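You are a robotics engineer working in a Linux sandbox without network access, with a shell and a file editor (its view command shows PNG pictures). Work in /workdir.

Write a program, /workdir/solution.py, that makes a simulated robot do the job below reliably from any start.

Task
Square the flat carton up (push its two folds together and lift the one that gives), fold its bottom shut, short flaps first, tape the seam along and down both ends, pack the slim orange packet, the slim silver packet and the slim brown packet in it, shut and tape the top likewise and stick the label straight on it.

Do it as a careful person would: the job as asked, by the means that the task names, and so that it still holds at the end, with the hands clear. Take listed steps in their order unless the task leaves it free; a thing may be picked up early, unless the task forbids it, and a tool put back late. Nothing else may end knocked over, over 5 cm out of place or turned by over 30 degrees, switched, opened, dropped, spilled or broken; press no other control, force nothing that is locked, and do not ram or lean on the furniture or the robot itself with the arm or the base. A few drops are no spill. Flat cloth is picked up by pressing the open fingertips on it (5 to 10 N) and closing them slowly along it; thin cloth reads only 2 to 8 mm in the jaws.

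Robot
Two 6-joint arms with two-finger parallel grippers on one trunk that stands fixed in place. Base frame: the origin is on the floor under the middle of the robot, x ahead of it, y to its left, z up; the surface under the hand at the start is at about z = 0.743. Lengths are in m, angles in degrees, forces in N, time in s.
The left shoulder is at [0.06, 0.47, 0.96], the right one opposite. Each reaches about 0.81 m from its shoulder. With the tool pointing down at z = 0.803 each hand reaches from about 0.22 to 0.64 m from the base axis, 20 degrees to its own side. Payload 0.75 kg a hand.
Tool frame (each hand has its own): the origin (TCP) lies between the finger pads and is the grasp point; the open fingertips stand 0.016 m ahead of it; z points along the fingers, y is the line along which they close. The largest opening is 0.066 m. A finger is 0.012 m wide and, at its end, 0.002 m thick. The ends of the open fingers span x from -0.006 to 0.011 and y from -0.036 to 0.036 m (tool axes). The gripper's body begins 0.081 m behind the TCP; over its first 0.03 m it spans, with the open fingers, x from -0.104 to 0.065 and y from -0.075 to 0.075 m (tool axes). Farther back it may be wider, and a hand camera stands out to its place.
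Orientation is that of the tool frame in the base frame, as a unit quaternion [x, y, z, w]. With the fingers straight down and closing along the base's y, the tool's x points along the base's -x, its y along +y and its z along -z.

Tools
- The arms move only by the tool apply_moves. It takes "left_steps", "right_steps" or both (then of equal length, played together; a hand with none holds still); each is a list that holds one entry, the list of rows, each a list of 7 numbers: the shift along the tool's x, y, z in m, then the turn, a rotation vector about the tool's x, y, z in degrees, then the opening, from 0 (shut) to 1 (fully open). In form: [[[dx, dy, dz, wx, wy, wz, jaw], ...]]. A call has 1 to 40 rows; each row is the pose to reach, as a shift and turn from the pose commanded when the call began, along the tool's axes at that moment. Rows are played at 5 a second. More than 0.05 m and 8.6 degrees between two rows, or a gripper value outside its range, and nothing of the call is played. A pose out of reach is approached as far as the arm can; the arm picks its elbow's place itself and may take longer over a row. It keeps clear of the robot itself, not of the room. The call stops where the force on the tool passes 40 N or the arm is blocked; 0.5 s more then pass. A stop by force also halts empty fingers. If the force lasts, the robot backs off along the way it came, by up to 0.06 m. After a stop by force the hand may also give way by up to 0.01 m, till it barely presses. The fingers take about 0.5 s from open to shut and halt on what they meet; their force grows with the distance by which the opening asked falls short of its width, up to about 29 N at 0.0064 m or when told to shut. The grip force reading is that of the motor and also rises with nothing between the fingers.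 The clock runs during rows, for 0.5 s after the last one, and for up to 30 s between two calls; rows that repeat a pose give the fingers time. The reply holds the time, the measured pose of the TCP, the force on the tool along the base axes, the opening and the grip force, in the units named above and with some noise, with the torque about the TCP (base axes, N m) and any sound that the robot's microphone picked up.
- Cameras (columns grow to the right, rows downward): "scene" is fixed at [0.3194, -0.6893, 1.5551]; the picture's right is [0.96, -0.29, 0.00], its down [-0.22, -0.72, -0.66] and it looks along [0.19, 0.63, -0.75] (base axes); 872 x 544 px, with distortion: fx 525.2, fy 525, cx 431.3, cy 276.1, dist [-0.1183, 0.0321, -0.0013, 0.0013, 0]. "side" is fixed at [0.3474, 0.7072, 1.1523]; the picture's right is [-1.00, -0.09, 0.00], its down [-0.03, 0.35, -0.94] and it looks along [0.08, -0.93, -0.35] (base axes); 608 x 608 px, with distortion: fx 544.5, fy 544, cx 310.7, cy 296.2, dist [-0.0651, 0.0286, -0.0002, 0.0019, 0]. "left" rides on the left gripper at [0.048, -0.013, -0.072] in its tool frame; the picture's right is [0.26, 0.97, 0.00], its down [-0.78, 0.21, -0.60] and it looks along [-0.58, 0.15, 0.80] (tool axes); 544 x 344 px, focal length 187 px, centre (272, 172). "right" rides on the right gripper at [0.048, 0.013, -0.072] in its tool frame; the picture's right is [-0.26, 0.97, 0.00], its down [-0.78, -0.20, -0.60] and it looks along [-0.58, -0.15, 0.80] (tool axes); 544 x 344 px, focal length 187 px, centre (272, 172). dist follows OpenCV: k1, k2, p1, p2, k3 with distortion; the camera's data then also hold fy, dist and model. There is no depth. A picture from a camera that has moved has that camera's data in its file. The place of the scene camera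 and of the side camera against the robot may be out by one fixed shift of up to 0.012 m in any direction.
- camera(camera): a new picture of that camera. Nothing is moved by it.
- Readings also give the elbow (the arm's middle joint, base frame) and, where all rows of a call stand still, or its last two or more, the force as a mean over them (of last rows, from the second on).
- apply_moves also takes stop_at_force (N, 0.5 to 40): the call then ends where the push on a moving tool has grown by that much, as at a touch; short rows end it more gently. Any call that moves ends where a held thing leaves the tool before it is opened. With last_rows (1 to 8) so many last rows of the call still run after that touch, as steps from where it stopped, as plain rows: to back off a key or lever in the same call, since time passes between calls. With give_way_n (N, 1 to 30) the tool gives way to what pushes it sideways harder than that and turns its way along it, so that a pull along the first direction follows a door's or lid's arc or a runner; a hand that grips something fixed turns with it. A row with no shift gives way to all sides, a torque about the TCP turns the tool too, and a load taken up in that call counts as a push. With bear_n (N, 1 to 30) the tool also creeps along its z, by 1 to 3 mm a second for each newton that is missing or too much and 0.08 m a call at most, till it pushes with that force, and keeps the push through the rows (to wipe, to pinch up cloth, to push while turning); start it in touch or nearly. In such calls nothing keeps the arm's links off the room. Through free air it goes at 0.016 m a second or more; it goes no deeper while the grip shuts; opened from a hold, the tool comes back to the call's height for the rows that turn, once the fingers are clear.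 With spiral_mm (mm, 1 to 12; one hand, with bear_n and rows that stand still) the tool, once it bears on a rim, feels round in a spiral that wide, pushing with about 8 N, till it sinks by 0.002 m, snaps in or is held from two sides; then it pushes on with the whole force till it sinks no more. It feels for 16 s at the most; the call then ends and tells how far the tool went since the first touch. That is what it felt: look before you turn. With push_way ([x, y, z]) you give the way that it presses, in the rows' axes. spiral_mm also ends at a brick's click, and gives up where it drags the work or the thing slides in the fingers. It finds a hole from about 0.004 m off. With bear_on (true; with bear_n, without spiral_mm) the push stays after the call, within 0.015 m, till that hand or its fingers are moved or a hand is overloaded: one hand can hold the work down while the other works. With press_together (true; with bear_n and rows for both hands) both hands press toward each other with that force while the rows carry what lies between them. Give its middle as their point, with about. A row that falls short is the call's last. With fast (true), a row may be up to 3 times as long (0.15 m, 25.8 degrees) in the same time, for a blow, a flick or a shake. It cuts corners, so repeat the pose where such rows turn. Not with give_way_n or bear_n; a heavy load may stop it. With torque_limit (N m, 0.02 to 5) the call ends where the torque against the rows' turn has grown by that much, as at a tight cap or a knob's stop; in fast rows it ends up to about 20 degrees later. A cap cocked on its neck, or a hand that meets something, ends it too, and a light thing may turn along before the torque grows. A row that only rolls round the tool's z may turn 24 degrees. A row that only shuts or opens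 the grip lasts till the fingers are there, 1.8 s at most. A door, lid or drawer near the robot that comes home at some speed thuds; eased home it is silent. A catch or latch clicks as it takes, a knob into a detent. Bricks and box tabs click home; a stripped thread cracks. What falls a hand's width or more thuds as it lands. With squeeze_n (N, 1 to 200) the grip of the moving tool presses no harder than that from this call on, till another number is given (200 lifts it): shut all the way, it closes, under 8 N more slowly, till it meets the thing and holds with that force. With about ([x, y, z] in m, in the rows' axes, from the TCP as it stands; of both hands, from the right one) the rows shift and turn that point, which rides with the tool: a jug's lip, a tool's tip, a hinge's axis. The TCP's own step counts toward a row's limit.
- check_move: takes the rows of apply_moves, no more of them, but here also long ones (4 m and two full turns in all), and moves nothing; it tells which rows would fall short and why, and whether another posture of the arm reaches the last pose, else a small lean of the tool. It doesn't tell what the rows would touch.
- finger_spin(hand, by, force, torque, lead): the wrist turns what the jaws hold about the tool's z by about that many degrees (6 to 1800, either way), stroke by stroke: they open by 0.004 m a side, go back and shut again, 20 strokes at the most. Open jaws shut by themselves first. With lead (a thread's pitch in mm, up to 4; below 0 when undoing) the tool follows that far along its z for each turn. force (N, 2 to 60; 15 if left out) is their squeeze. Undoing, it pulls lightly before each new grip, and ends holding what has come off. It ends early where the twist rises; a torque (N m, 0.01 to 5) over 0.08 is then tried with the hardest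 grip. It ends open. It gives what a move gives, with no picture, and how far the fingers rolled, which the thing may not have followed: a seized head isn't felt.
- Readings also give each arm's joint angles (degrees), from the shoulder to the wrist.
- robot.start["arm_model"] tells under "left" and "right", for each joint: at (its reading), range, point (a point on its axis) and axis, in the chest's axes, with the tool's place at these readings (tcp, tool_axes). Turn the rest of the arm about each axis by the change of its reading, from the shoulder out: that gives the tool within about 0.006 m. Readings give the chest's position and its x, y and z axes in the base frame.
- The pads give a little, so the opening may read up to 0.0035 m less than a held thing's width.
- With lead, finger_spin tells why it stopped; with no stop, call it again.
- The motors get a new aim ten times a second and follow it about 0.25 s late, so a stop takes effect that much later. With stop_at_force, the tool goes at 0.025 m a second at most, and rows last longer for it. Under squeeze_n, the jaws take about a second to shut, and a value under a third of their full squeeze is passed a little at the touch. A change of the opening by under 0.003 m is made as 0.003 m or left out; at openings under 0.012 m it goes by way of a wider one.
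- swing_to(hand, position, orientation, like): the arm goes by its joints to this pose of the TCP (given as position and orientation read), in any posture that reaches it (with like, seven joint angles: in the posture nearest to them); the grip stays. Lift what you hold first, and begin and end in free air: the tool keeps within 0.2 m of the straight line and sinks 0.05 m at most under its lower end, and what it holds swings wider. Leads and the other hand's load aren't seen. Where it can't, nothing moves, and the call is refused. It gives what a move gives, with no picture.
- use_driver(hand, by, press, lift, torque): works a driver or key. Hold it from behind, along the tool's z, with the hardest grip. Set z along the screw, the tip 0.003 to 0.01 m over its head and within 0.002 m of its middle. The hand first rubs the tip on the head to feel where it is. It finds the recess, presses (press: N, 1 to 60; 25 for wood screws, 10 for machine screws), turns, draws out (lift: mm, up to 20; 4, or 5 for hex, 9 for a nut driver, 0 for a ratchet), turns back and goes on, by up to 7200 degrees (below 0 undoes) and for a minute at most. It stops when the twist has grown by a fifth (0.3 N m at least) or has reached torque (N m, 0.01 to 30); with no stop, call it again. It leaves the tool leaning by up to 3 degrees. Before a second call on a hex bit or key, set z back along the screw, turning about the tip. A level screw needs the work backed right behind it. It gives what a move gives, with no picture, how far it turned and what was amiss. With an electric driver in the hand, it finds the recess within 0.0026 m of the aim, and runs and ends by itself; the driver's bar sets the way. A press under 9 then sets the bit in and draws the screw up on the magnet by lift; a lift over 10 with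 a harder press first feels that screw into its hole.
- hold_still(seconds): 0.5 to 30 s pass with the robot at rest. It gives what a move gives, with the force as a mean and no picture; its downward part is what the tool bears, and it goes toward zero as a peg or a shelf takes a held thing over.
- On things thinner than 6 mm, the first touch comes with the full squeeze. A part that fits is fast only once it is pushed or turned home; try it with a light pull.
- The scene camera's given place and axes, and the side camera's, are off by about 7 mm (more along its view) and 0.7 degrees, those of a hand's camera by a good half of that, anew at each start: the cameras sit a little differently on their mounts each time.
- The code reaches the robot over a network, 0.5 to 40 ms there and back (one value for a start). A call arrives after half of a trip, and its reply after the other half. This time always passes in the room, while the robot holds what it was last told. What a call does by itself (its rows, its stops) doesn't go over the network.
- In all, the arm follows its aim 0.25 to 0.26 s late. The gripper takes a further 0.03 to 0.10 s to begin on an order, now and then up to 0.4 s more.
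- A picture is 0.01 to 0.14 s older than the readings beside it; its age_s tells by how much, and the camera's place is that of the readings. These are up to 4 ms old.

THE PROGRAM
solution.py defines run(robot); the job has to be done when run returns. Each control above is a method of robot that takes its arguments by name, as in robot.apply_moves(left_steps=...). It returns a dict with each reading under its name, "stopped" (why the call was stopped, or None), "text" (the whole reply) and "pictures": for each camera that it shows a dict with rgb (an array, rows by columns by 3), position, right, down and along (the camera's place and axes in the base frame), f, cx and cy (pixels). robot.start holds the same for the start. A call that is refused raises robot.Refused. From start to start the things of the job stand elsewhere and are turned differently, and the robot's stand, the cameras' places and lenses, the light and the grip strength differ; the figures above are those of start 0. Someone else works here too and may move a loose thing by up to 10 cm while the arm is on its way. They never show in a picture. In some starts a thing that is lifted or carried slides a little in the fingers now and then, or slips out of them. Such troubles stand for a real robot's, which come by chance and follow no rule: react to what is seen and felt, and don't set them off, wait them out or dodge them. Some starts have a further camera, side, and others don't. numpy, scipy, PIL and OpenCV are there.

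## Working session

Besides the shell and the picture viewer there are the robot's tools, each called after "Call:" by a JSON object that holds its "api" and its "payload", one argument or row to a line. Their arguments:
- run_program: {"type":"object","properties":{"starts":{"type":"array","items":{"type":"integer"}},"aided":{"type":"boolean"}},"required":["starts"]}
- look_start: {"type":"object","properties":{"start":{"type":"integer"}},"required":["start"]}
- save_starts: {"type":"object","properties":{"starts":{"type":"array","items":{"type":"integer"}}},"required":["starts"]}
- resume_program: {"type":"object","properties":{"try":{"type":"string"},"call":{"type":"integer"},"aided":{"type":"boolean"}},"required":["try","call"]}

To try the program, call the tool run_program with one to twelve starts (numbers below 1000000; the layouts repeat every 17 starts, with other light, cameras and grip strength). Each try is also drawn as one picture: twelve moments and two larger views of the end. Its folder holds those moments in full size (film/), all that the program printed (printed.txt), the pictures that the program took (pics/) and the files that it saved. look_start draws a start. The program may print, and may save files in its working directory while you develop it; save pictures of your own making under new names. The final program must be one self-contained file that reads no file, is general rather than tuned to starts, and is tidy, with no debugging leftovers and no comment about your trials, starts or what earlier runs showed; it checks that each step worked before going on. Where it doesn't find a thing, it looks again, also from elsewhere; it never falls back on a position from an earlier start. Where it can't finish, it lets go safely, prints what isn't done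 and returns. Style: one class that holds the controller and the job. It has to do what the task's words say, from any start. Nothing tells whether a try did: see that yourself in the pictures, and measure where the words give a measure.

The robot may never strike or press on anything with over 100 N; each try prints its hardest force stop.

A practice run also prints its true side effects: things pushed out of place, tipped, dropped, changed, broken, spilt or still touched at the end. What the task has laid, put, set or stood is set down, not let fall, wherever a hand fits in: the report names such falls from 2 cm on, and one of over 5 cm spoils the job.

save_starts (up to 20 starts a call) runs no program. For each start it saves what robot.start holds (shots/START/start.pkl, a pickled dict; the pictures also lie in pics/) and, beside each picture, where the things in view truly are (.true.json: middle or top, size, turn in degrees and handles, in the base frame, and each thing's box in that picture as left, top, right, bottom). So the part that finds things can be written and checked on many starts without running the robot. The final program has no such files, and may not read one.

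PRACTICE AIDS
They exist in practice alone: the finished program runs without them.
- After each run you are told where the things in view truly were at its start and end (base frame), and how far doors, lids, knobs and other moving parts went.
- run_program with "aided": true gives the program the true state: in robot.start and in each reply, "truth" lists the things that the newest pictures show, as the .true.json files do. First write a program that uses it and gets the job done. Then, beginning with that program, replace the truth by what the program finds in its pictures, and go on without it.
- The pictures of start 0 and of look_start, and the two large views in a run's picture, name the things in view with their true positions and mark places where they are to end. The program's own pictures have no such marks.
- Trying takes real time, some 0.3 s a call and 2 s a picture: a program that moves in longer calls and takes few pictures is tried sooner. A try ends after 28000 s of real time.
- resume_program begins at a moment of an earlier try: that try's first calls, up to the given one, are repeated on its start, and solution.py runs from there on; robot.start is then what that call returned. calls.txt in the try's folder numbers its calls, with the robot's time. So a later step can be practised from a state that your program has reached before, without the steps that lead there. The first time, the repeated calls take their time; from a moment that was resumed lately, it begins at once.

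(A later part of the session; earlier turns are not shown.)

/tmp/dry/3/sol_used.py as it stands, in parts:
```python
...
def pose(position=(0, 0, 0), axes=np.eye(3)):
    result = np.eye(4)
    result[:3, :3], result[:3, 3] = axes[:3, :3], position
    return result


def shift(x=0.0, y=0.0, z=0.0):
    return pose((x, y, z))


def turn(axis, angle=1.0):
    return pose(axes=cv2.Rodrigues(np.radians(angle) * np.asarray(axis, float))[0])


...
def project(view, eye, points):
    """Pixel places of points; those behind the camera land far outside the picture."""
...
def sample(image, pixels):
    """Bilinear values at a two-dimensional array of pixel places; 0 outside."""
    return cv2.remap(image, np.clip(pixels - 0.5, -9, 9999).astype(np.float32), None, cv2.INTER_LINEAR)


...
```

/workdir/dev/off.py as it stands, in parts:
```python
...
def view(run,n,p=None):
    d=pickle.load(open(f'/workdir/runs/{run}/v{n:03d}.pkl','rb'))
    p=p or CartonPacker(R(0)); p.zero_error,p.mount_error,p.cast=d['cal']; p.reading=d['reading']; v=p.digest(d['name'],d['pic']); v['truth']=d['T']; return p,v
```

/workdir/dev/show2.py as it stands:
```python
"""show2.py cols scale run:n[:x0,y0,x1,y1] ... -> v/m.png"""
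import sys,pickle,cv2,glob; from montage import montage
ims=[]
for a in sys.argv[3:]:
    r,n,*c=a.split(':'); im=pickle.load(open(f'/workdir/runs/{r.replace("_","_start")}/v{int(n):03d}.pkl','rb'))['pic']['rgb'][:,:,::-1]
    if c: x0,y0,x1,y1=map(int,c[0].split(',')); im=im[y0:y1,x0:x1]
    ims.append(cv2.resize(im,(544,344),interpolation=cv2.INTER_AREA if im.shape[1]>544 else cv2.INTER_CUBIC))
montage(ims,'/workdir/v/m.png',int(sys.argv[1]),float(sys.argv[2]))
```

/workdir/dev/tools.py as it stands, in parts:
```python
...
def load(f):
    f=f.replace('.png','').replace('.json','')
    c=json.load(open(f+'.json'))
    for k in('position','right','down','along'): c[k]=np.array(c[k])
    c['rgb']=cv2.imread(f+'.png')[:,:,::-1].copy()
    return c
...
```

View /workdir/v/m.png

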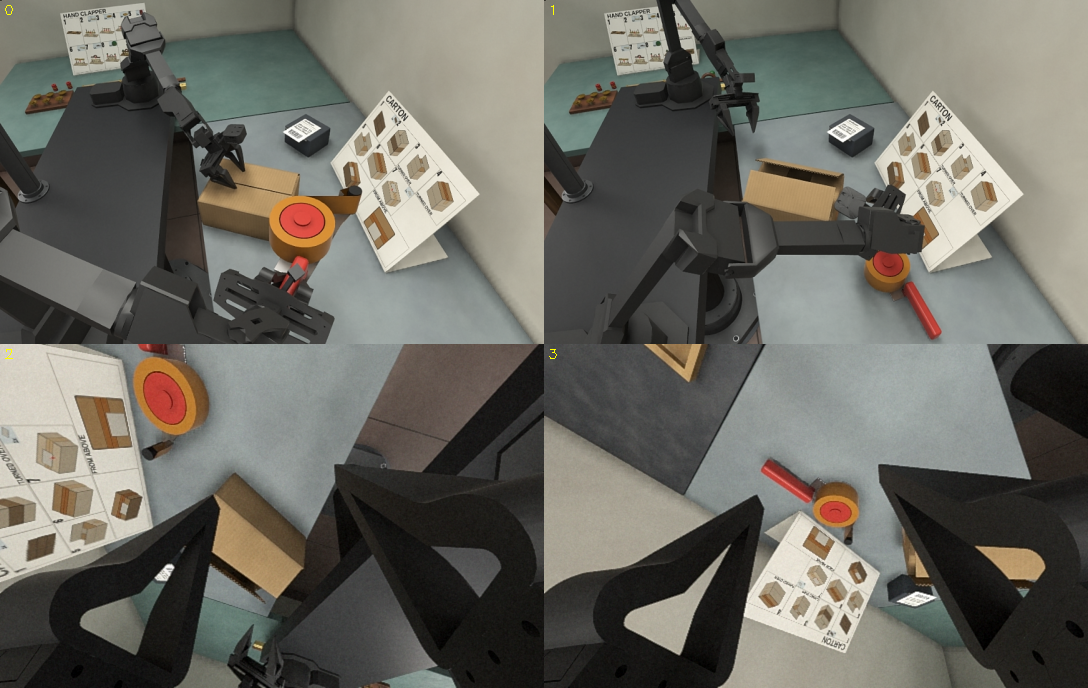

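```bash
cd /workdir/dev; grep -l "held thing left" /workdir/runs/*/out.txt | while read f; do echo $f; grep -h "held thing left" $f | grep ">>" | cut -c1-90; done; grep -n "GUN" sol.py | head -20; grep -c "CK.*13:seal" /workdir/runs/*/out.txt | grep -v ":0" | wc -l;  grep -c "CK.*5:seal" /workdir/runs/*/out.txt | grep -v ":0" | wc -l
```

```text
/workdir/runs/054_start13/out.txt
   >> 187 take_gun:1024 travel stopped in row 17 (right hand): the held thing left the too
/workdir/runs/055_start13/out.txt
   >> 139  travel stopped in row 3 (right hand): the held thing left the tool; the command
/workdir/runs/056_start9/out.txt
   >> 219 take_gun:1078 travel stopped in row 8 (right hand): the held thing left the tool
/workdir/runs/059_start15/out.txt
   >> 349 pack:1185 move stopped in row 8 (left hand): the held thing left the tool; the c
/workdir/runs/064_start15/out.txt
   >> 235 set_down:559 travel stopped in row 11 (right hand): the held thing left the tool
/workdir/runs/064_start3/out.txt
   >> 232 set_down:559 travel stopped in row 8 (right hand): the held thing left the tool;
/workdir/runs/066_start13/out.txt
   >> 618 tape_seam:1172 travel stopped in row 20 (right hand): the held thing left the to
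43:GUN_GRIPS = tuple(itertools.product((0, 15, 30, -15, -30), (180, 0)))
317:GUN = [(block((-0.094, 0.035), (-0.0095, 0.0095), (-0.009, 0.021)), "red"),
319:GUN_HEIGHT, GUN_SAG = 0.023, 50
1104:        frame = self.search(GUN, known, views, shifts, shifts, yaws, 0.007)[0]
1105:        frame, support = self.fit(GUN, frame, views, ON_THE_LEVEL, (0.01, 0.005, 0.003))
1120:        gun, support = max((self.fit(GUN, gun @ turn(Y, sag), views, (10, 1, 6, 2, 12, 3), (0.012, 0.006, 0.003))
1147:        self.gun = pose((0.46, -0.44, self.table + GUN_HEIGHT))
1150:            self.perform(self.slide_gun, GUN_GRIPS, goal)
1155:        self.hold, self.push["right"] = aim((sin(GUN_SAG), 0, -cos(GUN_SAG)), X), 3 * Z
1363:        self.gun_ready = pose((0.45, -0.47, self.table + GUN_HEIGHT), turn(Z, 55))
4
20
```

```bash
cd /workdir/dev; sed -n 255,700p sol.py
```

```text
    """
    found = []
    for corners, colour in shape:
        points, along, out = outline(corners, at(inverse(frame), eye[:3, 3]))
        pixels, ahead, beside = (project(view, eye, at(frame, points + 0.001 * way)) for way in (0, along, out))
        normals = unit((ahead - pixels)[:, ::-1] * (1, -1))
        scale = np.sum((beside - pixels) * normals, axis=1) * 1000
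        normals *= np.sign(scale)[:, None]
        limit = np.clip(reach * np.abs(scale), 2.5, 50)[:, None]
        steps = np.arange(-np.ceil(limit.max()) - 4, np.ceil(limit.max()) + 4.1, 0.5)
        probes = pixels[:, None] + steps[:, None] * normals[:, None]
        member, rgb = sample(colour_map(view, colour), probes), sample(view["rgb"], probes)
        contrast = np.linalg.norm(rgb[:, 6:-10] - rgb[:, 10:-6], axis=2)
        border = (member[:, 4:-12] > 0) & (member[:, 13:-3] < -0.5) & (member[:, 16:] < -0.5)
        steps = steps[8:-8]
        score = contrast * border * (np.abs(steps) < limit) * (1 - 0.4 * np.abs(steps) / limit)
        best = np.clip(score.argmax(axis=1), 1, len(steps) - 2)
        rows = np.arange(len(best))
        before, peak, after = (contrast[rows, best + k] for k in (-1, 0, 1))
        offset = steps[best] + 0.25 * np.clip((after - before) / np.maximum(2 * peak - before - after, 1e-3), -1, 1)
        good = score[rows, best] > 8
        found.append((points[good], (pixels + offset[:, None] * normals)[good], normals[good]))
    return [np.vstack(column) for column in zip(*found)]


def misfit(view, eye, frame, matches):
    points, pixels, normals = matches
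    return np.sum((project(view, eye, at(frame, points)) - pixels) * normals, axis=1)


# ---------------------------------------------------------------- shapes: lists of (convex body, colour)

TABLE_TOP = block(np.arange(0.34, 0.7, 0.02), np.arange(-0.2, 0.3, 0.02), (0.74,))

# The flat carton's frame lies under the middle of its lowest long wall, x toward the fold that gives.
FLAT_SHEET = [(block((-0.118, 0.288), (-RIM, RIM), (0.01,)), "board")]
FLAT_FLAPS = [(np.array([(x, side * y, z) for x, z in ends for y in (0.06, rim)]), "board") for side in (-1, 1)
              for ends, rim in ((((-0.117, 0.0065), (0.04, 0.0114)), 0.1333),
                                (((0.06, 0.0125), (0.287, 0.0125)), 0.1363))]


def lying_tube(skew):
    """The carton on its side, its end walls at this angle to the table."""
    lean, height = 0.173 * cos(skew), 0.003 + 0.173 * sin(skew)
    ends = np.array([-HALF_LENGTH, HALF_LENGTH])
    return [(np.vstack([block(ends, (-RIM, RIM), (0,)), block(ends + lean, (-RIM, RIM), (height,))]), "board")]


def standing_box(below, flaps_up):
    """The carton on end, with all four upper flaps standing, only the two long ones, or none."""
    ends = (-HALF_LENGTH, HALF_LENGTH)
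    shape = [(block(ends, (-HALF_WIDTH, HALF_WIDTH), (-below, RIM if flaps_up == 4 else HINGE)), "board")]
    if flaps_up == 2:
        shape += [(block(ends, (side * HALF_WIDTH,), (HINGE, RIM)), "board") for side in (-1, 1)]
    return shape


def disc(x, y, radius, zs):
    return np.array([(x + radius * cos(angle), y + radius * sin(angle), z) for angle in range(0, 360, 10) for z in zs])


# The tape gun's frame lies where the fingers take its handle, x toward its nose, z up while it lies on the table.
GUN = [(block((-0.094, 0.035), (-0.0095, 0.0095), (-0.009, 0.021)), "red"),
       (disc(0.094, 0.027, 0.054, (-0.018, 0.03)), "tape"), (disc(0.094, 0.027, 0.038, (0.031,)), "red")]
GUN_HEIGHT, GUN_SAG = 0.023, 50
ROLLER = np.array([0.1995, -0.0325, 0.006])

# A packet's frame lies under its middle, the label's in its middle with the free end toward -x.
PACKET = np.vstack([block((-0.063, 0.063), (-0.025, 0.025), (0.0115,)),
                    block((-0.054, 0.054), (-0.021, 0.021), (0.002, 0.021))])
LABEL = block((-0.057, 0.057), (-0.038, 0.038), (0,))
LABEL_HEIGHT = 0.075
LABEL_PLACE = shift(0, -0.04, TAPED)


class CartonPacker:
    """The controller for the two soft arms and the cameras, and the job that they do."""

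    def __init__(self, robot):
        self.robot = robot
        self.reading = robot.start
        self.fixed_cameras = [name for name in robot.start["pictures"] if name not in HANDS]
        self.zero_error = {hand: np.zeros(6) for hand in HANDS}
        self.mount_error = {name: np.zeros(6) for name in (*HANDS, *self.fixed_cameras)}
        self.cast = {name: np.array([-0.03, 0.01]) for name in self.mount_error}
        self.jaw = {hand: 1.0 for hand in HANDS}
        self.ordered, self.target, self.trend, self.trim, self.push, self.pushing = {}, {}, {}, {}, {}, {}
        self.take_over()
        self.obstacles = {"stand": (shift(z=0.415), np.array([0.18, 0.65, 0.415]))}
        self.room = None        # while a step is rehearsed: the least room that each arm has had
        self.tries = 0          # how often the present step has failed
        self.way_back = {}      # for a hand that has lifted something: the poses by which it is set down again
        self.table = 0.74       # height of the table
        self.flat = None        # frame of the carton while it lies
        self.skew = 2.0         # angle of its walls while it lies
        self.box = None         # frame of the carton's middle once it stands, x along the seam
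        self.flaps_up = 4       # how many of its upper flaps stand
        self.spot = None        # where both hands can work on the box
        self.clearing = None    # where there is room to turn it over
        self.gun = None         # where the tape gun lies
        self.gun_home = None    # where it lay at first
        self.gun_ready = None   # where the arm can lift it level
        self.hold = None        # the right tool in the gun's frame, while it holds the gun
        self.packet = None      # where the packet lies that is being packed
        self.label = None       # where the label lies on its feeder

    # ------------------------------------------------------------ moving

    def call(self, control, **arguments):
        reply = self.reading if self.room else getattr(self.robot, control)(**arguments)
        if "left_position" in reply:
            self.reading = reply
        return reply

    def joints(self, hand):
        return np.delete(self.reading[hand + "_joint angles"], 2)

    def width(self, hand):
        return self.reading[hand + "_gripper_width"]

    def tool(self, hand):
        """Where a tool truly is."""
        return self.goal(hand) if self.room else tool_pose(hand, self.joints(hand) + self.zero_error[hand])

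    def tip(self, hand, finger=0):
        return at(self.tool(hand), FINGERTIP + finger * OPENING / 2 * Y)

    def goal(self, hand):
        return tool_pose(hand, self.target[hand])

    def lag(self):
        """How far the two hands together are held back from their goals."""
        return sum(gap(self.tool(hand), self.goal(hand))[0] for hand in HANDS)

    def take_over(self):
        """Go on from where the arms stand, as at the start and after a stop."""
        for hand in HANDS:
            self.ordered[hand] = pose(self.reading[hand + "_position"],
                                      Rotation.from_quat(self.reading[hand + "_orientation"]).as_matrix())
        self.relax()

    def relax(self):
        """Drop the goals and pushes, and take the present postures for the goals."""
        for hand in HANDS:
            self.target[hand] = self.joints(hand) + self.zero_error[hand]
            self.trend[hand], self.trim[hand] = np.zeros(6), np.zeros(6)
            self.push[hand], self.pushing[hand] = np.zeros(3), np.zeros(3)

    def anchor(self):
        """Tell the robot the hands' poses outright, so that the rows count from poses that are known."""
        for hand in HANDS:
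            tool = self.order(hand, self.target[hand])
            self.call("swing_to", hand=hand, position=tool[:3, 3].tolist(), like=self.reading[hand + "_joint angles"],
                      orientation=Rotation.from_matrix(tool[:3, :3]).as_quat().tolist())
            self.ordered[hand] = tool

    def room_at(self, hand, joints):
        """How far an arm is from its limits and from obstacles: ample from 1 on, none under 0."""
        read, body = joints - self.zero_error[hand], at(tool_pose(hand, joints), HAND_BODY)
        return min(*(np.minimum(read - JOINT_MIN, JOINT_MAX - read) / JOINT_SPARE),
                   *((np.abs(at(inverse(frame), body)) - half).max(axis=1).min() / 0.015
                     for frame, half in self.obstacles.values()))

    def solve(self, hand, tool):
        joints = arm_joints(hand, tool)
        if self.room and joints is None:
            self.room[hand] = -99
            return self.target[hand]
        self.require(joints is not None and self.room_at(hand, joints) > -0.3, f"the {hand} hand can't get there")
        return joints

    def require(self, condition, trouble):
        if not (condition or self.room):
            raise RuntimeError(trouble)

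    def rehearse(self, step, options, *arguments):
        """Go through a step in thought with each option; gives the best for each hand, and the room they leave."""
        rooms = {hand: [] for hand in HANDS}
        for option in options:
            twin = copy.copy(self)
            vars(twin).update({name: copy.copy(value) for name, value in vars(self).items() if name != "robot"})
            twin.room = dict.fromkeys(HANDS, 1.0)
            step.__func__(twin, *arguments, dict.fromkeys(HANDS, option))
            for hand in HANDS:
                rooms[hand].append(round(twin.room[hand], 1))
            if all(max(room) >= 1 for room in rooms.values()):
                break
        return {hand: options[np.argmax(rooms[hand])] for hand in HANDS}, min(map(max, rooms.values()))

    def perform(self, step, options, *arguments):
        choice, room = self.rehearse(step, options, *arguments)
        self.require(room > -0.25, "the work is out of reach")
        step(*arguments, choice)

    def order(self, hand, joints):
        """The pose to command so that an arm comes to these joints despite sag, friction and its push."""
        self.trend[hand] = np.clip(self.trend[hand] + (joints - self.target[hand]) / 0.15, -1, 1)
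        self.target[hand] = joints
        missing = self.push[hand] - self.pushing[hand]
        self.pushing[hand] = self.pushing[hand] + unit(missing) * min(2.5, np.linalg.norm(missing))
        tool, points, axes = arm_chain(hand, joints)
        levers = [points[2] - points[1], points[3] - points[2], 0.2 * tool[:3, 2], -0.1 * tool[:3, 0]]
        sag = np.sum(SAG_PER_LEVER * (axes @ np.cross(levers, -Z).T), axis=1)
        give = YIELD_PER_NM * (np.cross(axes, tool[:3, 3] - points) @ self.pushing[hand])
        lead = FRICTION_LAG * self.trend[hand] + self.trim[hand] + give - sag
        return tool_pose(hand, np.clip(joints - self.zero_error[hand] + lead, JOINT_MIN, JOINT_MAX))

    def play(self, paths, **options):
        """Run equally long lists of joint angles, one row for each."""
        if self.room:
            for hand, path in paths.items():
                stride = np.abs(np.diff([self.target[hand], *path], axis=0)).max()
                self.room[hand] = min(self.room[hand], (45 - stride) / 25, *(self.room_at(hand, q) for q in path))
                self.target[hand] = path[-1]
            return
        rows = [{hand: self.ordered[hand] for hand in paths}]
        for joints in zip(*paths.values()):
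            last, new = rows[-1], {hand: self.order(hand, q) for hand, q in zip(paths, joints)}
            parts = int(np.max([np.divide(gap(last[hand], new[hand]), (0.048, 8.4)) for hand in paths])) + 1
            rows += [{hand: blend(last[hand], new[hand], (k + 1) / parts) for hand in paths} for k in range(parts)]
        for first in range(1, len(rows), 40):
            batch, steps = rows[first:first + 40], {}
            for hand in paths:
                relative = [inverse(self.ordered[hand]) @ row[hand] for row in batch]
                steps[hand + "_steps"] = [[np.r_[step[:3, 3], rotation_vector(step), self.jaw[hand]].tolist()
                                           for step in relative]]
            reply = self.call("apply_moves", **steps, **options)
            if reply["stopped"]:
                self.take_over()
                if "left the tool" in reply["stopped"]:
                    self.jaw["right" if "right hand" in reply["stopped"] else "left"] = 1.0
                raise RuntimeError(reply["stopped"])
            self.ordered.update(batch[-1])
            self.require("out of reach" not in reply["text"], "a pose was out of reach")

    def move(self, speed=0.1, about=np.zeros(3), **tools):
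        """Take the hands together along straight lines through a pose, or equally many poses, each."""
        ways = {hand: [self.goal(hand), *np.reshape(poses, (-1, 4, 4))] @ pose(about) for hand, poses in tools.items()}
        paths = {hand: [] for hand in tools}
        for k in range(1, len(next(iter(ways.values())))):
            rows = int(np.max([np.divide(gap(way[k - 1], way[k]), (0.2 * speed, 6)) for way in ways.values()])) + 1
            for hand, way in ways.items():
                paths[hand] += [self.solve(hand, blend(way[k - 1], way[k], (row + 1) / rows) @ pose(-about))
                                for row in range(rows)]
        self.play(paths)

    def travel(self, speed=0.2, **tools):
        """Move through free air: the tool point goes straight while the wrist joints turn evenly."""
        ends = {hand: self.solve(hand, tool) for hand, tool in tools.items()}
        rows = 1 + int(max(max(gap(self.goal(hand), tools[hand])[0] / (0.2 * speed),
                               np.abs(ends[hand] - self.target[hand]).max() / 6.5) for hand in tools))
        paths = {}
        for hand in tools:
            self.trim[hand] = np.zeros(6)
            paths[hand] = np.linspace(self.target[hand], ends[hand], rows + 1)[1:]
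            places = np.linspace(self.goal(hand)[:3, 3], tools[hand][:3, 3], rows + 1)[1:]
            for joints, place in zip(paths[hand], places):
                for _ in range(4):
                    tool, points, axes = arm_chain(hand, joints)
                    slope = np.cross(axes[:3], tool[:3, 3] - points[:3])
                    joints[:3] += np.degrees(np.linalg.solve(slope @ slope.T + 1e-3 * np.eye(3),
                                                             slope @ (place - tool[:3, 3])))
        self.play(paths)

    def press(self, **forces):
        """Let the hands push with these forces where they stand."""
        self.push.update(forces)
        rows = 1 + int(max(np.linalg.norm(force - self.pushing[hand]) for hand, force in forces.items()) / 2.5)
        self.play({hand: [self.target[hand]] * rows for hand in forces})

    def settle(self, *hands):
        """Trim away what the readings show to be left between free hands and their goals."""
        for _ in range(3):
            off = [hand for hand in hands if gap(self.tool(hand), self.goal(hand))[0] > 0.0012]
            for hand in off:
                error = self.target[hand] - self.joints(hand) - self.zero_error[hand]
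                self.trim[hand] = self.trim[hand] + np.clip(np.where(np.abs(error) > 0.06, 0.8 * error, 0), -1, 1)
                self.trend[hand] = np.where(np.abs(error) > 0.1, np.sign(error), self.trend[hand])
            if off:
                self.play({hand: [self.target[hand]] for hand in off})

    def grip(self, hand, opening, squeeze=200):
        self.jaw[hand] = min(opening / OPENING, 1.0)
        self.play({hand: [self.target[hand]] * 2}, squeeze_n=squeeze)

    def wait(self, seconds):
        self.call("hold_still", seconds=seconds)

    def rise(self, height, hands=HANDS):
        """Stop pushing and take the hands up to a height over the table, drawing them in if need be."""
        tools = {}
        for hand in hands:
            self.push[hand] = np.zeros(3)
            raised = shift(z=max(0.0, self.table + height - self.goal(hand)[2, 3])) @ self.goal(hand)
            inward = unit((SHOULDER[hand] - raised[:3, 3]) * (1, 1, 0))
            options = [pose(inward * draw) @ raised for draw in (0, 0.03, 0.06, 0.1)]
            options += [pose(option[:3, 3], aim(-Z - 0.4 * inward, inward)) for option in options]
            joints = [arm_joints(hand, tool) for tool in options]
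            tools[hand] = options[np.argmax([-99 if q is None else min(self.room_at(hand, q), 0.5) for q in joints])]
        self.travel(speed=0.15, **tools)

    def stand_by(self, point, height, hands=HANDS):
        """Put the open hands to both sides of a point, at a height over the table, looking at it."""
        tools = {}
        for hand in hands:
            self.jaw[hand] = 1.0
            place = np.array([0.36, np.clip(point[1], -0.12, 0.1) + 0.26 * SIDE[hand], self.table + height])
            tools[hand] = pose(place, aim(point - place, -Z) @ turn(Y, 10))
        self.travel(**tools)

    def lift(self, hand, *tools):
        """Lift what a hand holds through some poses, and remember the way back."""
        self.way_back[hand] = [shift(z=0.001) @ self.goal(hand)]
        for tool in tools:
            self.move(**{hand: tool})
            self.way_back[hand].insert(0, tool)

    def let_go(self, hand):
        self.press(**{hand: 0 * Z})
        self.grip(hand, self.width(hand) + 0.03)
        self.way_back.pop(hand, None)
        self.move(**{hand: shift(z=0.04) @ self.goal(hand) @ shift(z=-0.02)})
        self.rise(0.18, [hand])

    def set_down(self, hand):
        """Put what a hand has lifted back where it was taken from."""
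        self.travel(**{hand: self.way_back[hand][0]})
        self.move(**{hand: self.way_back[hand]})
        self.let_go(hand)

    def recover(self):
        """After a mishap: let go, draw back, and put back what the hands carry."""
        self.obstacles.pop("box", None)
        self.way_back = {hand: way for hand, way in self.way_back.items()
                         if self.jaw[hand] == 0 and self.width(hand) > 0.012}
        self.relax()
        self.press(left=0 * Z, right=0 * Z)
        if "right" not in self.way_back:
            self.grip("right", self.width("right") + 0.015)
        self.rise(0.27)
        self.stand_by(np.array([0.42, 0, self.table]), 0.33, [hand for hand in HANDS if hand not in self.way_back])
        self.anchor()
        for hand in list(self.way_back):
            self.set_down(hand)

    # ------------------------------------------------------------ seeing

    def look(self, *names):
        return [self.digest(name, self.call("camera", camera=name)["pictures"][name]) for name in names]

    def look_from(self, hand, place, point):
        """Take a hand to a place, in the posture that suits it best, for a picture of a point."""
        def ease(tool):
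            joints = arm_joints(hand, tool)
            return -99 if joints is None else (min(self.room_at(hand, joints), 1)
                                               - np.abs(joints - self.target[hand]).max() / 400)

        self.jaw[hand] = 1.0
        self.travel(**{hand: max((pose(place, aim(point - place, (1, 2, 0)) @ turn(Z, roll) @ turn(Y, 5))
                                  for roll in range(0, 360, 20)), key=ease)})
        self.wait(0.5)
        return self.look(hand)

    def view_table(self, hand):
        """Pictures of a hand's own part of the table."""
        aside, views = (0, 0.07, -0.05)[self.tries % 3] * SIDE[hand], []
        for x, y, ahead in LOOKOUTS[hand]:
            place = np.array([x, y + aside, self.table + 0.3])
            views += self.look_from(hand, place, (x + ahead, y - 0.03, self.table))
        return views + self.look("scene")

    def eye(self, view):
        """The true pose of the camera that took a picture."""
        name, stated = view["name"], view["stated"]
        if name in HANDS:
            stated = tool_pose(name, view["joints"] + self.zero_error[name]) @ view["on_tool"]
        return stated @ nudge(self.mount_error[name])

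    def digest(self, name, picture):
        """Turn a picture into a view: lens, place, smoothed colours, tints, and where the robot is in it."""
        rgb = cv2.GaussianBlur(picture["rgb"].astype(np.float32), (0, 0), 0.7)
        axes = Rotation.from_matrix(np.stack([picture[key] for key in ("right", "down", "along")], axis=1))
        view = {"name": name, "rgb": rgb, "stated": pose(picture["position"], axes.as_matrix()),
                "focus": np.array([picture["f"], picture.get("fy", picture["f"])]),
                "centre": np.array([picture["cx"], picture["cy"]]),
                "dist": np.array(picture.get("dist", np.zeros(5)), float),
                "tint": -np.diff(np.log(rgb + 8), axis=2) - self.cast[name]}
        if name in HANDS:
            view["joints"] = self.joints(name)
            view["on_tool"] = inverse(tool_pose(name, view["joints"])) @ view["stated"]
        rows, columns = rgb.shape[:2]
        grid = (np.mgrid[2:columns:4, 2:rows:4].T - view["centre"]) / view["focus"]
        straight = cv2.undistortPoints(grid.reshape(-1, 1, 2), np.eye(3), view["dist"]).reshape(grid.shape)
        rays = unit(np.dstack([straight, np.ones(grid.shape[:2])]))
        balls = np.vstack([arm_balls(hand, self.joints(hand) + self.zero_error[hand], self.width(hand))
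                           for hand in HANDS])
        centres = at(inverse(self.eye(view)), balls[:, :3])
        covered = (rays @ centres.T > np.sqrt(np.abs(np.sum(centres**2, axis=1) - balls[:, 3]**2))).any(axis=2)
        grey = (np.abs(view["tint"]).max(axis=2) < 0.2) & (rgb[..., 1] < 115)
        view["robot"] = grey & (cv2.resize(covered.astype(np.uint8), (columns, rows)) > 0)
        ground = project(view, self.eye(view), TABLE_TOP[None])
        tints, lights = sample(view["tint"], ground).sum(axis=2), sample(rgb, ground)[..., 0]
        bare = (np.abs(tints) < 0.06) & (lights > 90)
        view["table tint"], view["table light"] = np.median([0, *tints[bare]]), np.median([150, *lights[bare]])
        return view

    def overlook(self, corners, views, colour):
        """Take a known body out of the search for a colour."""
        for view in views:
            pixels = project(view, self.eye(view), corners)
            if np.abs(pixels).max() < 5000:
                cv2.fillConvexPoly(colour_map(view, colour), cv2.convexHull(pixels.astype(np.int32)), -0.4)

    def search(self, shape, frame, views, xs, ys, yaws, margin=0.012):
        """Try a shape at level shifts and turns from a frame; give the best place and its score, up to 1."""
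        shifts = block(xs, ys, (0,))
        best = (-1.0, frame)
        for yaw in yaws:
            turned = pose(frame[:3, 3], turn(Z, yaw) @ frame)
            scores = np.mean([likeness(view, self.eye(view), shape, turned, shifts, margin) for view in views], axis=0)
            if scores.max() > best[0]:
                best = (scores.max(), pose(shifts[scores.argmax()]) @ turned)
        return best[1], best[0]

    def pinpoint(self, shape, frame, views, reach, yaws):
        """Search for a small thing within reach of a frame and fit it to its edges."""
        shifts = np.arange(-reach, reach, 0.006)
        frame, score = self.search(shape, frame, views, shifts, shifts, yaws, 0.006)
        return self.fit(shape, frame, views, ON_THE_LEVEL, (0.01, 0.005, 0.003))[0], score

    def fit(self, shape, frame, views, spread, reaches=(0.02, 0.01, 0.005)):
        """Refine a shape's pose on its edges; spread is its doubt in mm and degrees along its own axes.

        Gives the pose and the number of edge points that agree with it.
        """
        eyes, change, spread = [self.eye(view) for view in views], np.zeros(6), np.array(spread, float)
        for reach in reaches:
            matches = [edge_matches(view, eye, shape, frame @ nudge(change * spread), reach)
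                       for view, eye in zip(views, eyes)]

            def residuals(trial):
                moved = frame @ nudge(trial * spread)
                return np.hstack([misfit(view, eye, moved, match) for view, eye, match in zip(views, eyes, matches)]
                                 + [trial / 2] * 16)

            change = least_squares(residuals, change, loss="cauchy", f_scale=200 * reach, max_nfev=15).x
```

```bash
cd /workdir/dev; ./py - <<'E'
import pickle,glob
for r,n in (('054_start13',187),('055_start13',139),('056_start9',219),('064_start15',235),('064_start3',232),('066_start13',618)):
    fs=sorted(glob.glob(f'/workdir/runs/{r}/v*.pkl')); last=None
    print(r)
    for f in fs:
        k=int(f[-7:-4])
        if k<n-6: continue
        t=pickle.load(open(f,'rb'))['T'].get('red tape gun')
        s=(t['centre'],t['yaw'],t['tilt'],t['foot_top_z'],t['handles'])
        if s!=last: print('  ',k,s)
        last=s
        if k>n+40: break
E
grep -n "held thing" -B3 /workdir/runs/064_start3/log.txt | cut -c1-120;  grep -n "held thing" -B3 /workdir/runs/064_start15/log.txt | cut -c1-120
```

```text
054_start13
   181 ([0.529, -0.476, 0.766], 15.0, 0, [0.737, 0.795], [[0.442, -0.516, 0.766]])
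   194 ([0.525, -0.473, 0.766], 21.0, 0, [0.737, 0.795], [[0.444, -0.522, 0.766]])
055_start13
   134 ([0.485, -0.43, 0.884], 26.0, 43, [0.756, 1.011], [[0.432, -0.475, 0.948]])
   136 ([0.472, -0.417, 0.933], 25.0, 45, [0.803, 1.063], [[0.421, -0.461, 1.0]])
   138 ([0.459, -0.401, 0.984], 25.0, 47, [0.851, 1.116], [[0.409, -0.444, 1.052]])
056_start9
   213 ([0.477, -0.48, 0.77], 16.0, 0, [0.741, 0.799], [[0.392, -0.522, 0.77]])
   227 ([0.465, -0.461, 0.77], 16.0, 0, [0.741, 0.799], [[0.379, -0.503, 0.77]])
   264 ([0.473, -0.352, 1.022], 35.0, 54, [0.881, 1.164], [[0.439, -0.398, 1.098]])
064_start15
   243 ([0.304, -0.294, 0.758], 63.0, 176, [0.718, 0.799], [[0.246, -0.369, 0.752]])
   278 ([0.304, -0.294, 0.758], 63.0, 176, [0.718, 0.799], [[0.246, -0.37, 0.752]])
064_start3
   240 ([0.47, -0.357, 1.061], 27.0, 50, [0.923, 1.198], [[0.424, -0.4, 1.132]])
066_start13
   615 ([0.463, -0.419, 1.043], 54.0, 2, [1.007, 1.079], [[0.423, -0.504, 1.047]])
   616 ([0.463, -0.419, 1.043], 54.0, 2, [1.007, 1.079], [[0.422, -0.504, 1.047]])
   617 ([0.463, -0.419, 1.043], 54.0, 3, [1.007, 1.079], [[0.422, -0.504, 1.047]])
   638 ([0.633, -0.357, 0.766], 100.0, 0, [0.737, 0.795], [[0.666, -0.447, 0.766]])
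251-229 tape_seam:1127 travel | r e -0,0,3 F -0,3,-2 w24 | c 0.470,-0.016,0.881 y149 t90 w90 b94,93,90,90 t0,-0,1,3
252-230 set_down:558 travel | r e -15,14,2 F -2,-1,-6 w22 | c 0.470,-0.016,0.881 y149 t90 w90 b94,93,90,90 t0,-0,1,3
253-231 set_down:558 travel | r e -0,-2,-2 F -3,0,-6 w22 | c 0.470,-0.016,0.881 y149 t90 w90 b94,93,90,90 t0,-0,1,3
254:232 set_down:559 travel | r e -53,83,229 F -2,0,0 w0 | c 0.470,-0.017,0.881 y149 t90 w90 b94,93,90,90 t0,-0,1,3 hear
254-    roller (-0.23, -0.02, 50, 0, 0) -258,7,-34
255-233 tape_seam:1127 travel | r e 0,-0,-0 F -1,3,-3 w23 | c 0.461,-0.004,0.867 y154 t90 w90 b95,95,91,90 t0,-0,2,7
256-234 set_down:558 travel | r e -1,-2,-2 F -3,-1,-7 w22 | c 0.461,-0.004,0.867 y154 t90 w90 b95,95,91,90 t0,-0,2,7
257:235 set_down:559 travel | r e 15,47,180 F 0,0,0 w0 | c 0.461,-0.004,0.867 y154 t90 w90 b95,95,91,90 t0,-0,1,3 stoppe
```

```bash
cd /workdir/dev; ls /workdir/runs/064_start15/v2[4-9]* | sed 's/.*\///' | tr '\n' ' '; grep -E "^2[4-9][0-9] .* (left|right|scene)$" /workdir/runs/064_start15/log.txt | head -30 | tr '\n' ';'; sed -n 178,254p sol.py
```

```text
v243.pkl v244.pkl v245.pkl v247.pkl v248.pkl v249.pkl v263.pkl v264.pkl v265.pkl v268.pkl v269.pkl v270.pkl v278.pkl v279.pkl v280.pkl v282.pkl v283.pkl v284.pkl v298.pkl v299.pkl 243 find_box:870 look left;244 find_box:870 look right;245 find_box:870 look scene;247 find_box:870 look left;248 find_box:870 look right;249 find_box:870 look scene;263 find_box:870 look left;264 find_box:870 look right;265 find_box:870 look scene;268 look_from:593 look right;269 find_gun:1055 look right;270 find_gun:1055 look scene;278 find_box:870 look left;279 find_box:870 look right;280 find_box:870 look scene;282 find_box:870 look left;283 find_box:870 look right;284 find_box:870 look scene;298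 find_box:870 look left;299 find_box:870 look right;    """Pixel places of points; those behind the camera land far outside the picture."""
    local = at(inverse(eye), points)
    depth = np.maximum(local[..., 2], 1e-3)
    x, y = local[..., 0] / depth, local[..., 1] / depth
    k1, k2, p1, p2, k3 = view["dist"]
    r2 = np.minimum(x * x + y * y, 2.0)
    gain = 1 + r2 * (k1 + r2 * (k2 + r2 * k3))
    bent = [x * gain + 2 * p1 * x * y + p2 * (r2 + 2 * x * x), y * gain + 2 * p2 * x * y + p1 * (r2 + 2 * y * y)]
    return np.stack(bent, axis=-1) * view["focus"] + view["centre"] + 1e5 * (local[..., 2:] < 1e-3)


def sample(image, pixels):
    """Bilinear values at a two-dimensional array of pixel places; 0 outside."""
    return cv2.remap(image, np.clip(pixels - 0.5, -9, 9999).astype(np.float32), None, cv2.INTER_LINEAR)


def outline(corners, eye, spacing=0.008):
    """Points along the silhouette of a convex body seen from eye, with their edges' and outward ways."""
    rays = corners - eye
    toward = np.clip(eye, corners.min(axis=0), corners.max(axis=0)) - eye + 1e-6
    flat = rays @ aim(toward, (0.3, 0.5, 0.8))[:3, :3]
    ring = corners[cv2.convexHull((flat[:, :2] / flat[:, 2:]).astype(np.float32), returnPoints=False)[:, 0]]
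    points, along = [], []
    for start, end in zip(ring, np.roll(ring, 1, axis=0)):
        count = max(1, int(np.linalg.norm(end - start) / spacing))
        points += [start + (end - start) * (k + 0.5) / count for k in range(count)]
        along += [unit(end - start)] * count
    points, along = np.array(points), np.array(along)
    out = unit(np.cross(along, points - eye))
    return points, along, out * np.sign(np.sum(out * (points - corners.mean(axis=0)), axis=1))[:, None]


def filled(mask):
    """A mask with each of its patches grown to its convex hull, over any highlight within."""
    result = np.zeros(mask.shape, np.uint8)
    for contour in cv2.findContours(mask.astype(np.uint8), cv2.RETR_EXTERNAL, cv2.CHAIN_APPROX_SIMPLE)[0]:
        cv2.fillConvexPoly(result, cv2.convexHull(contour), 1)
    return result > 0


def colour_map(view, colour):
    """+1 where a picture shows that colour, -1 where it shows another, 0 where the robot hides it."""
    if colour not in view:
        red, yellow, light = view["tint"][..., 0], view["tint"][..., 1], view["rgb"][..., 0]
        foil, warmth = (red > 0.33 + yellow / 5) & (yellow > 0.35 * red), red + yellow - view["table tint"]
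        bright = light > min(232, 1.22 * view["table light"])
        tests = {
            "board": lambda: (yellow > 0.22) & (red > 0.12) & (red < np.minimum(yellow + 0.03, 0.35 + yellow / 4)),
            "tape": lambda: (red < 0.58) & np.where(bright, yellow > red + 0.24, (yellow > 0.56) & (red > 0.3)),
            "red": lambda: (red > np.where(bright, 0.25, 0.45)) & (yellow < 0.3 * red),
            "orange": lambda: filled(foil & ((yellow > np.minimum(red + 0.1, 0.8)) | (light > view["table light"]))),
            "brown": lambda: foil & (yellow < np.minimum(red + 0.1, 0.8)),
            "silver": lambda: (warmth > 0.035) & (warmth < 0.2) & (light > 60) & ~view["robot"],
            "white": lambda: (warmth > 0.035) & (warmth < 0.25) & (light > 130),
            "pale": lambda: (warmth < 0.42) & ~view["robot"],
        }
        glare = bright & ((warmth < 0.2) | (light > 232))
        view[colour] = np.select([tests[colour](), glare, view["robot"]], np.float32([1, GLARE.get(colour, -1), 0]),
                                 np.float32(-1))
    return view[colour]


def likeness(view, eye, shape, frame, shifts, margin):
    """For each shift of a frame: how well, up to 1, a shape's colours end at its silhouette."""
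    scores = []
    for corners, colour in shape:
        points, _, out = outline(corners, at(inverse(frame), eye[:3, 3]), 0.006 + margin)
        inside, outside = (sample(colour_map(view, colour), project(view, eye, shifts[:, None] + ring))
                           for ring in at(frame, [points - margin * out, points + margin * out]))
        scores.append(inside - np.maximum(outside, 0))
    return np.maximum(np.hstack(scores).mean(axis=1), -0.1)


def edge_matches(view, eye, shape, frame, reach):
    """Pair silhouette points of a shape with the colour edges found within reach of them.

    Gives the points in the shape's frame, the edges' pixels, and their outward normals.
```

```bash
cd /workdir/dev; ./py show2.py 2 1 064_15:244 064_15:245 064_15:269 064_15:248
```

```text
(no output)
```

View /workdir/v/m.png

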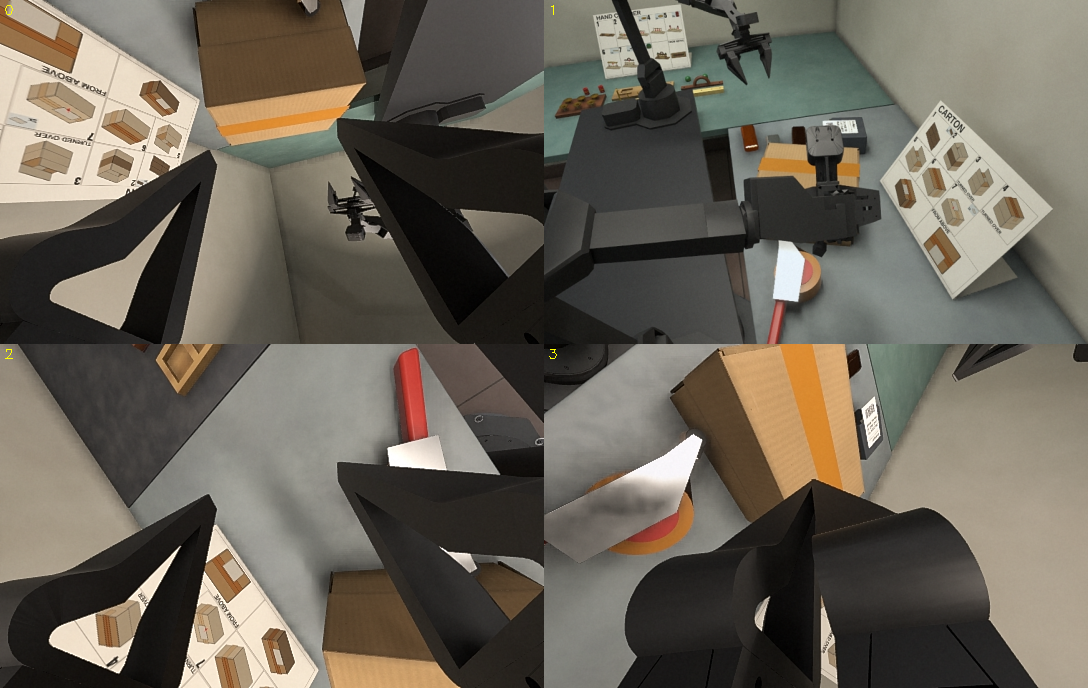

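```bash
cd /workdir/dev; cat off.py; cat > gu.py <<'E'
from off import *
import cv2
ims=[]
for n in (269,248,245):
    p,v=view('064_start15',n)
    t=p.T['red tape gun']
    st=pickle.load(open('/workdir/runs/064_start15/state_70.pkl','rb')) if 0 else None
    G=pose([*t['centre'][:2],0.752],turn(Z,t['yaw']))@shift(-.058,.018)
    xs,ys=np.meshgrid(np.arange(-.13,.25,.0005),np.arange(.1,-.12,-.0005))
    pts=at(G,np.dstack([xs,ys,0*xs+.035]))
    im=sample(v['rgb'],project(v,p.eye(v),pts)).astype(np.uint8)[...,::-1].copy()
    for x in np.arange(-.1,.25,.05): cv2.line(im,(int((x+.13)*2000),0),(int((x+.13)*2000),440),(255,0,0) if abs(x)<.001 else (0,255,0),1)
    for y in np.arange(-.1,.1,.05): cv2.line(im,(0,int((.1-y)*2000)),(760,int((.1-y)*2000)),(255,0,0) if abs(y)<.001 else (0,255,0),1)
    ims.append(im)
cv2.imwrite('/workdir/v/m.png',cv2.resize(np.hstack([np.vstack(ims[:2]),np.vstack([ims[2],0*ims[2]])]),None,fx=.7,fy=.7))
E
./py gu.py
```

```text
"""offline helpers for sol.py on old (core2) pictures"""
import sys,glob,json,pickle,time; sys.path.insert(0,'/workdir/dev')
import tools; from fit_cam import flat_truth; from montage import montage
from sol import *
np.set_printoptions(precision=3,suppress=True,linewidth=200)
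class R:
    def __init__(s,n): s.start=pickle.load(open(f'/workdir/shots/{n}/start.pkl','rb'))
def truth(n):
    T={}
    for f in glob.glob(f'/workdir/shots/{n}/pics/*.true.json'):
        for t in json.load(open(f))['things']: T[t['name']]=t
    return T
def oldview(p,f):
    c=tools.load(f); p.reading={**{h+'_joint angles':np.insert(c['q'][h],2,0) for h in HANDS},**{h+'_gripper_width':c['width'][h] for h in HANDS}}
    v=p.digest(f.split('/')[-1].split('_')[1],c); v['truth']=c['truth']; return v
def draw(p,v,things,reach=.005,mask=True):
    im=v['rgb'][:,:,::-1].astype(np.uint8).copy(); e=p.eye(v)
    if mask: im[v['robot']]=im[v['robot']]//2+np.uint8([60,0,40])
    for shape,F in things:
        for c,_ in shape:
            for u in project(v,e,at(F,outline(c,at(inverse(F),e[:3,3]),.004)[0])):
                if abs(u).max()<1e4: cv2.circle(im,tuple(u.astype(int)),0,(255,0,0),-1)
        for u in edge_matches(v,e,shape,F,reach)[1] if reach>1e-4 else []: cv2.circle(im,tuple(u.astype(int)),1,(0,255,0),-1)
    return im
def view(run,n,p=None):
    d=pickle.load(open(f'/workdir/runs/{run}/v{n:03d}.pkl','rb'))
    p=p or CartonPacker(R(0)); p.zero_error,p.mount_error,p.cast=d['cal']; p.reading=d['reading']; v=p.digest(d['name'],d['pic']); v['truth']=d['T']; return p,vTraceback (most recent call last):
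  File "/workdir/dev/gu.py", line 6, in <module>
    t=p.T['red tape gun']
      ^^^
AttributeError: 'CartonPacker' object has no attribute 'T'
```

View /workdir/v/m.png

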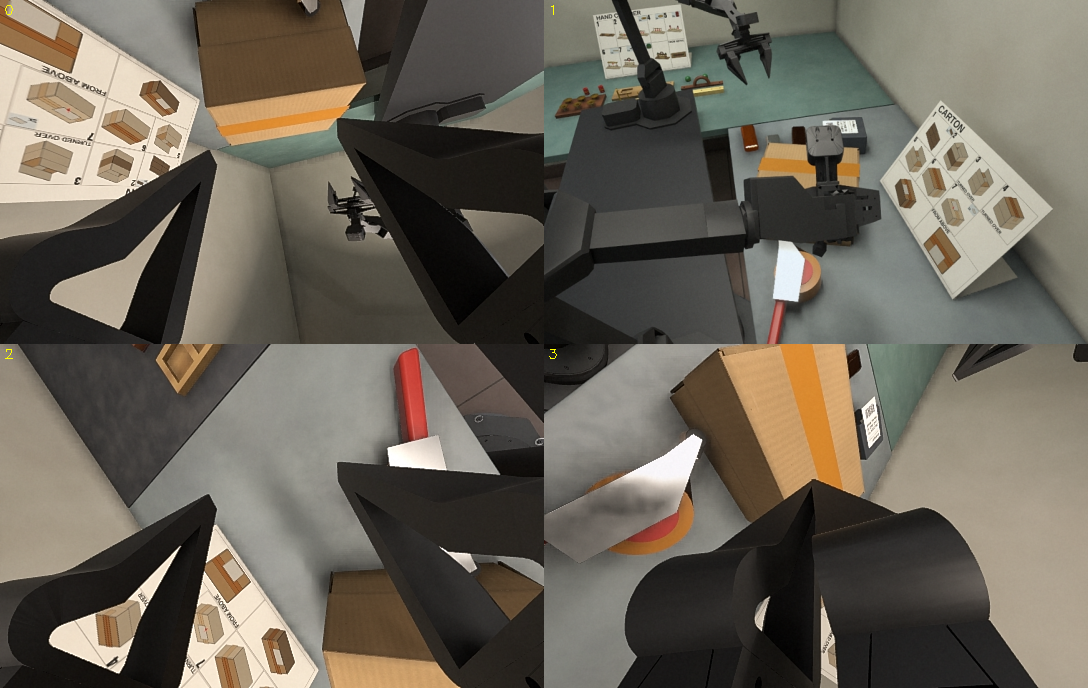

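```bash
cd /workdir/dev; sed -i "s/p.T\['red/v['truth']['red/" gu.py; ./py gu.py && echo ok
```

```text
ok
```

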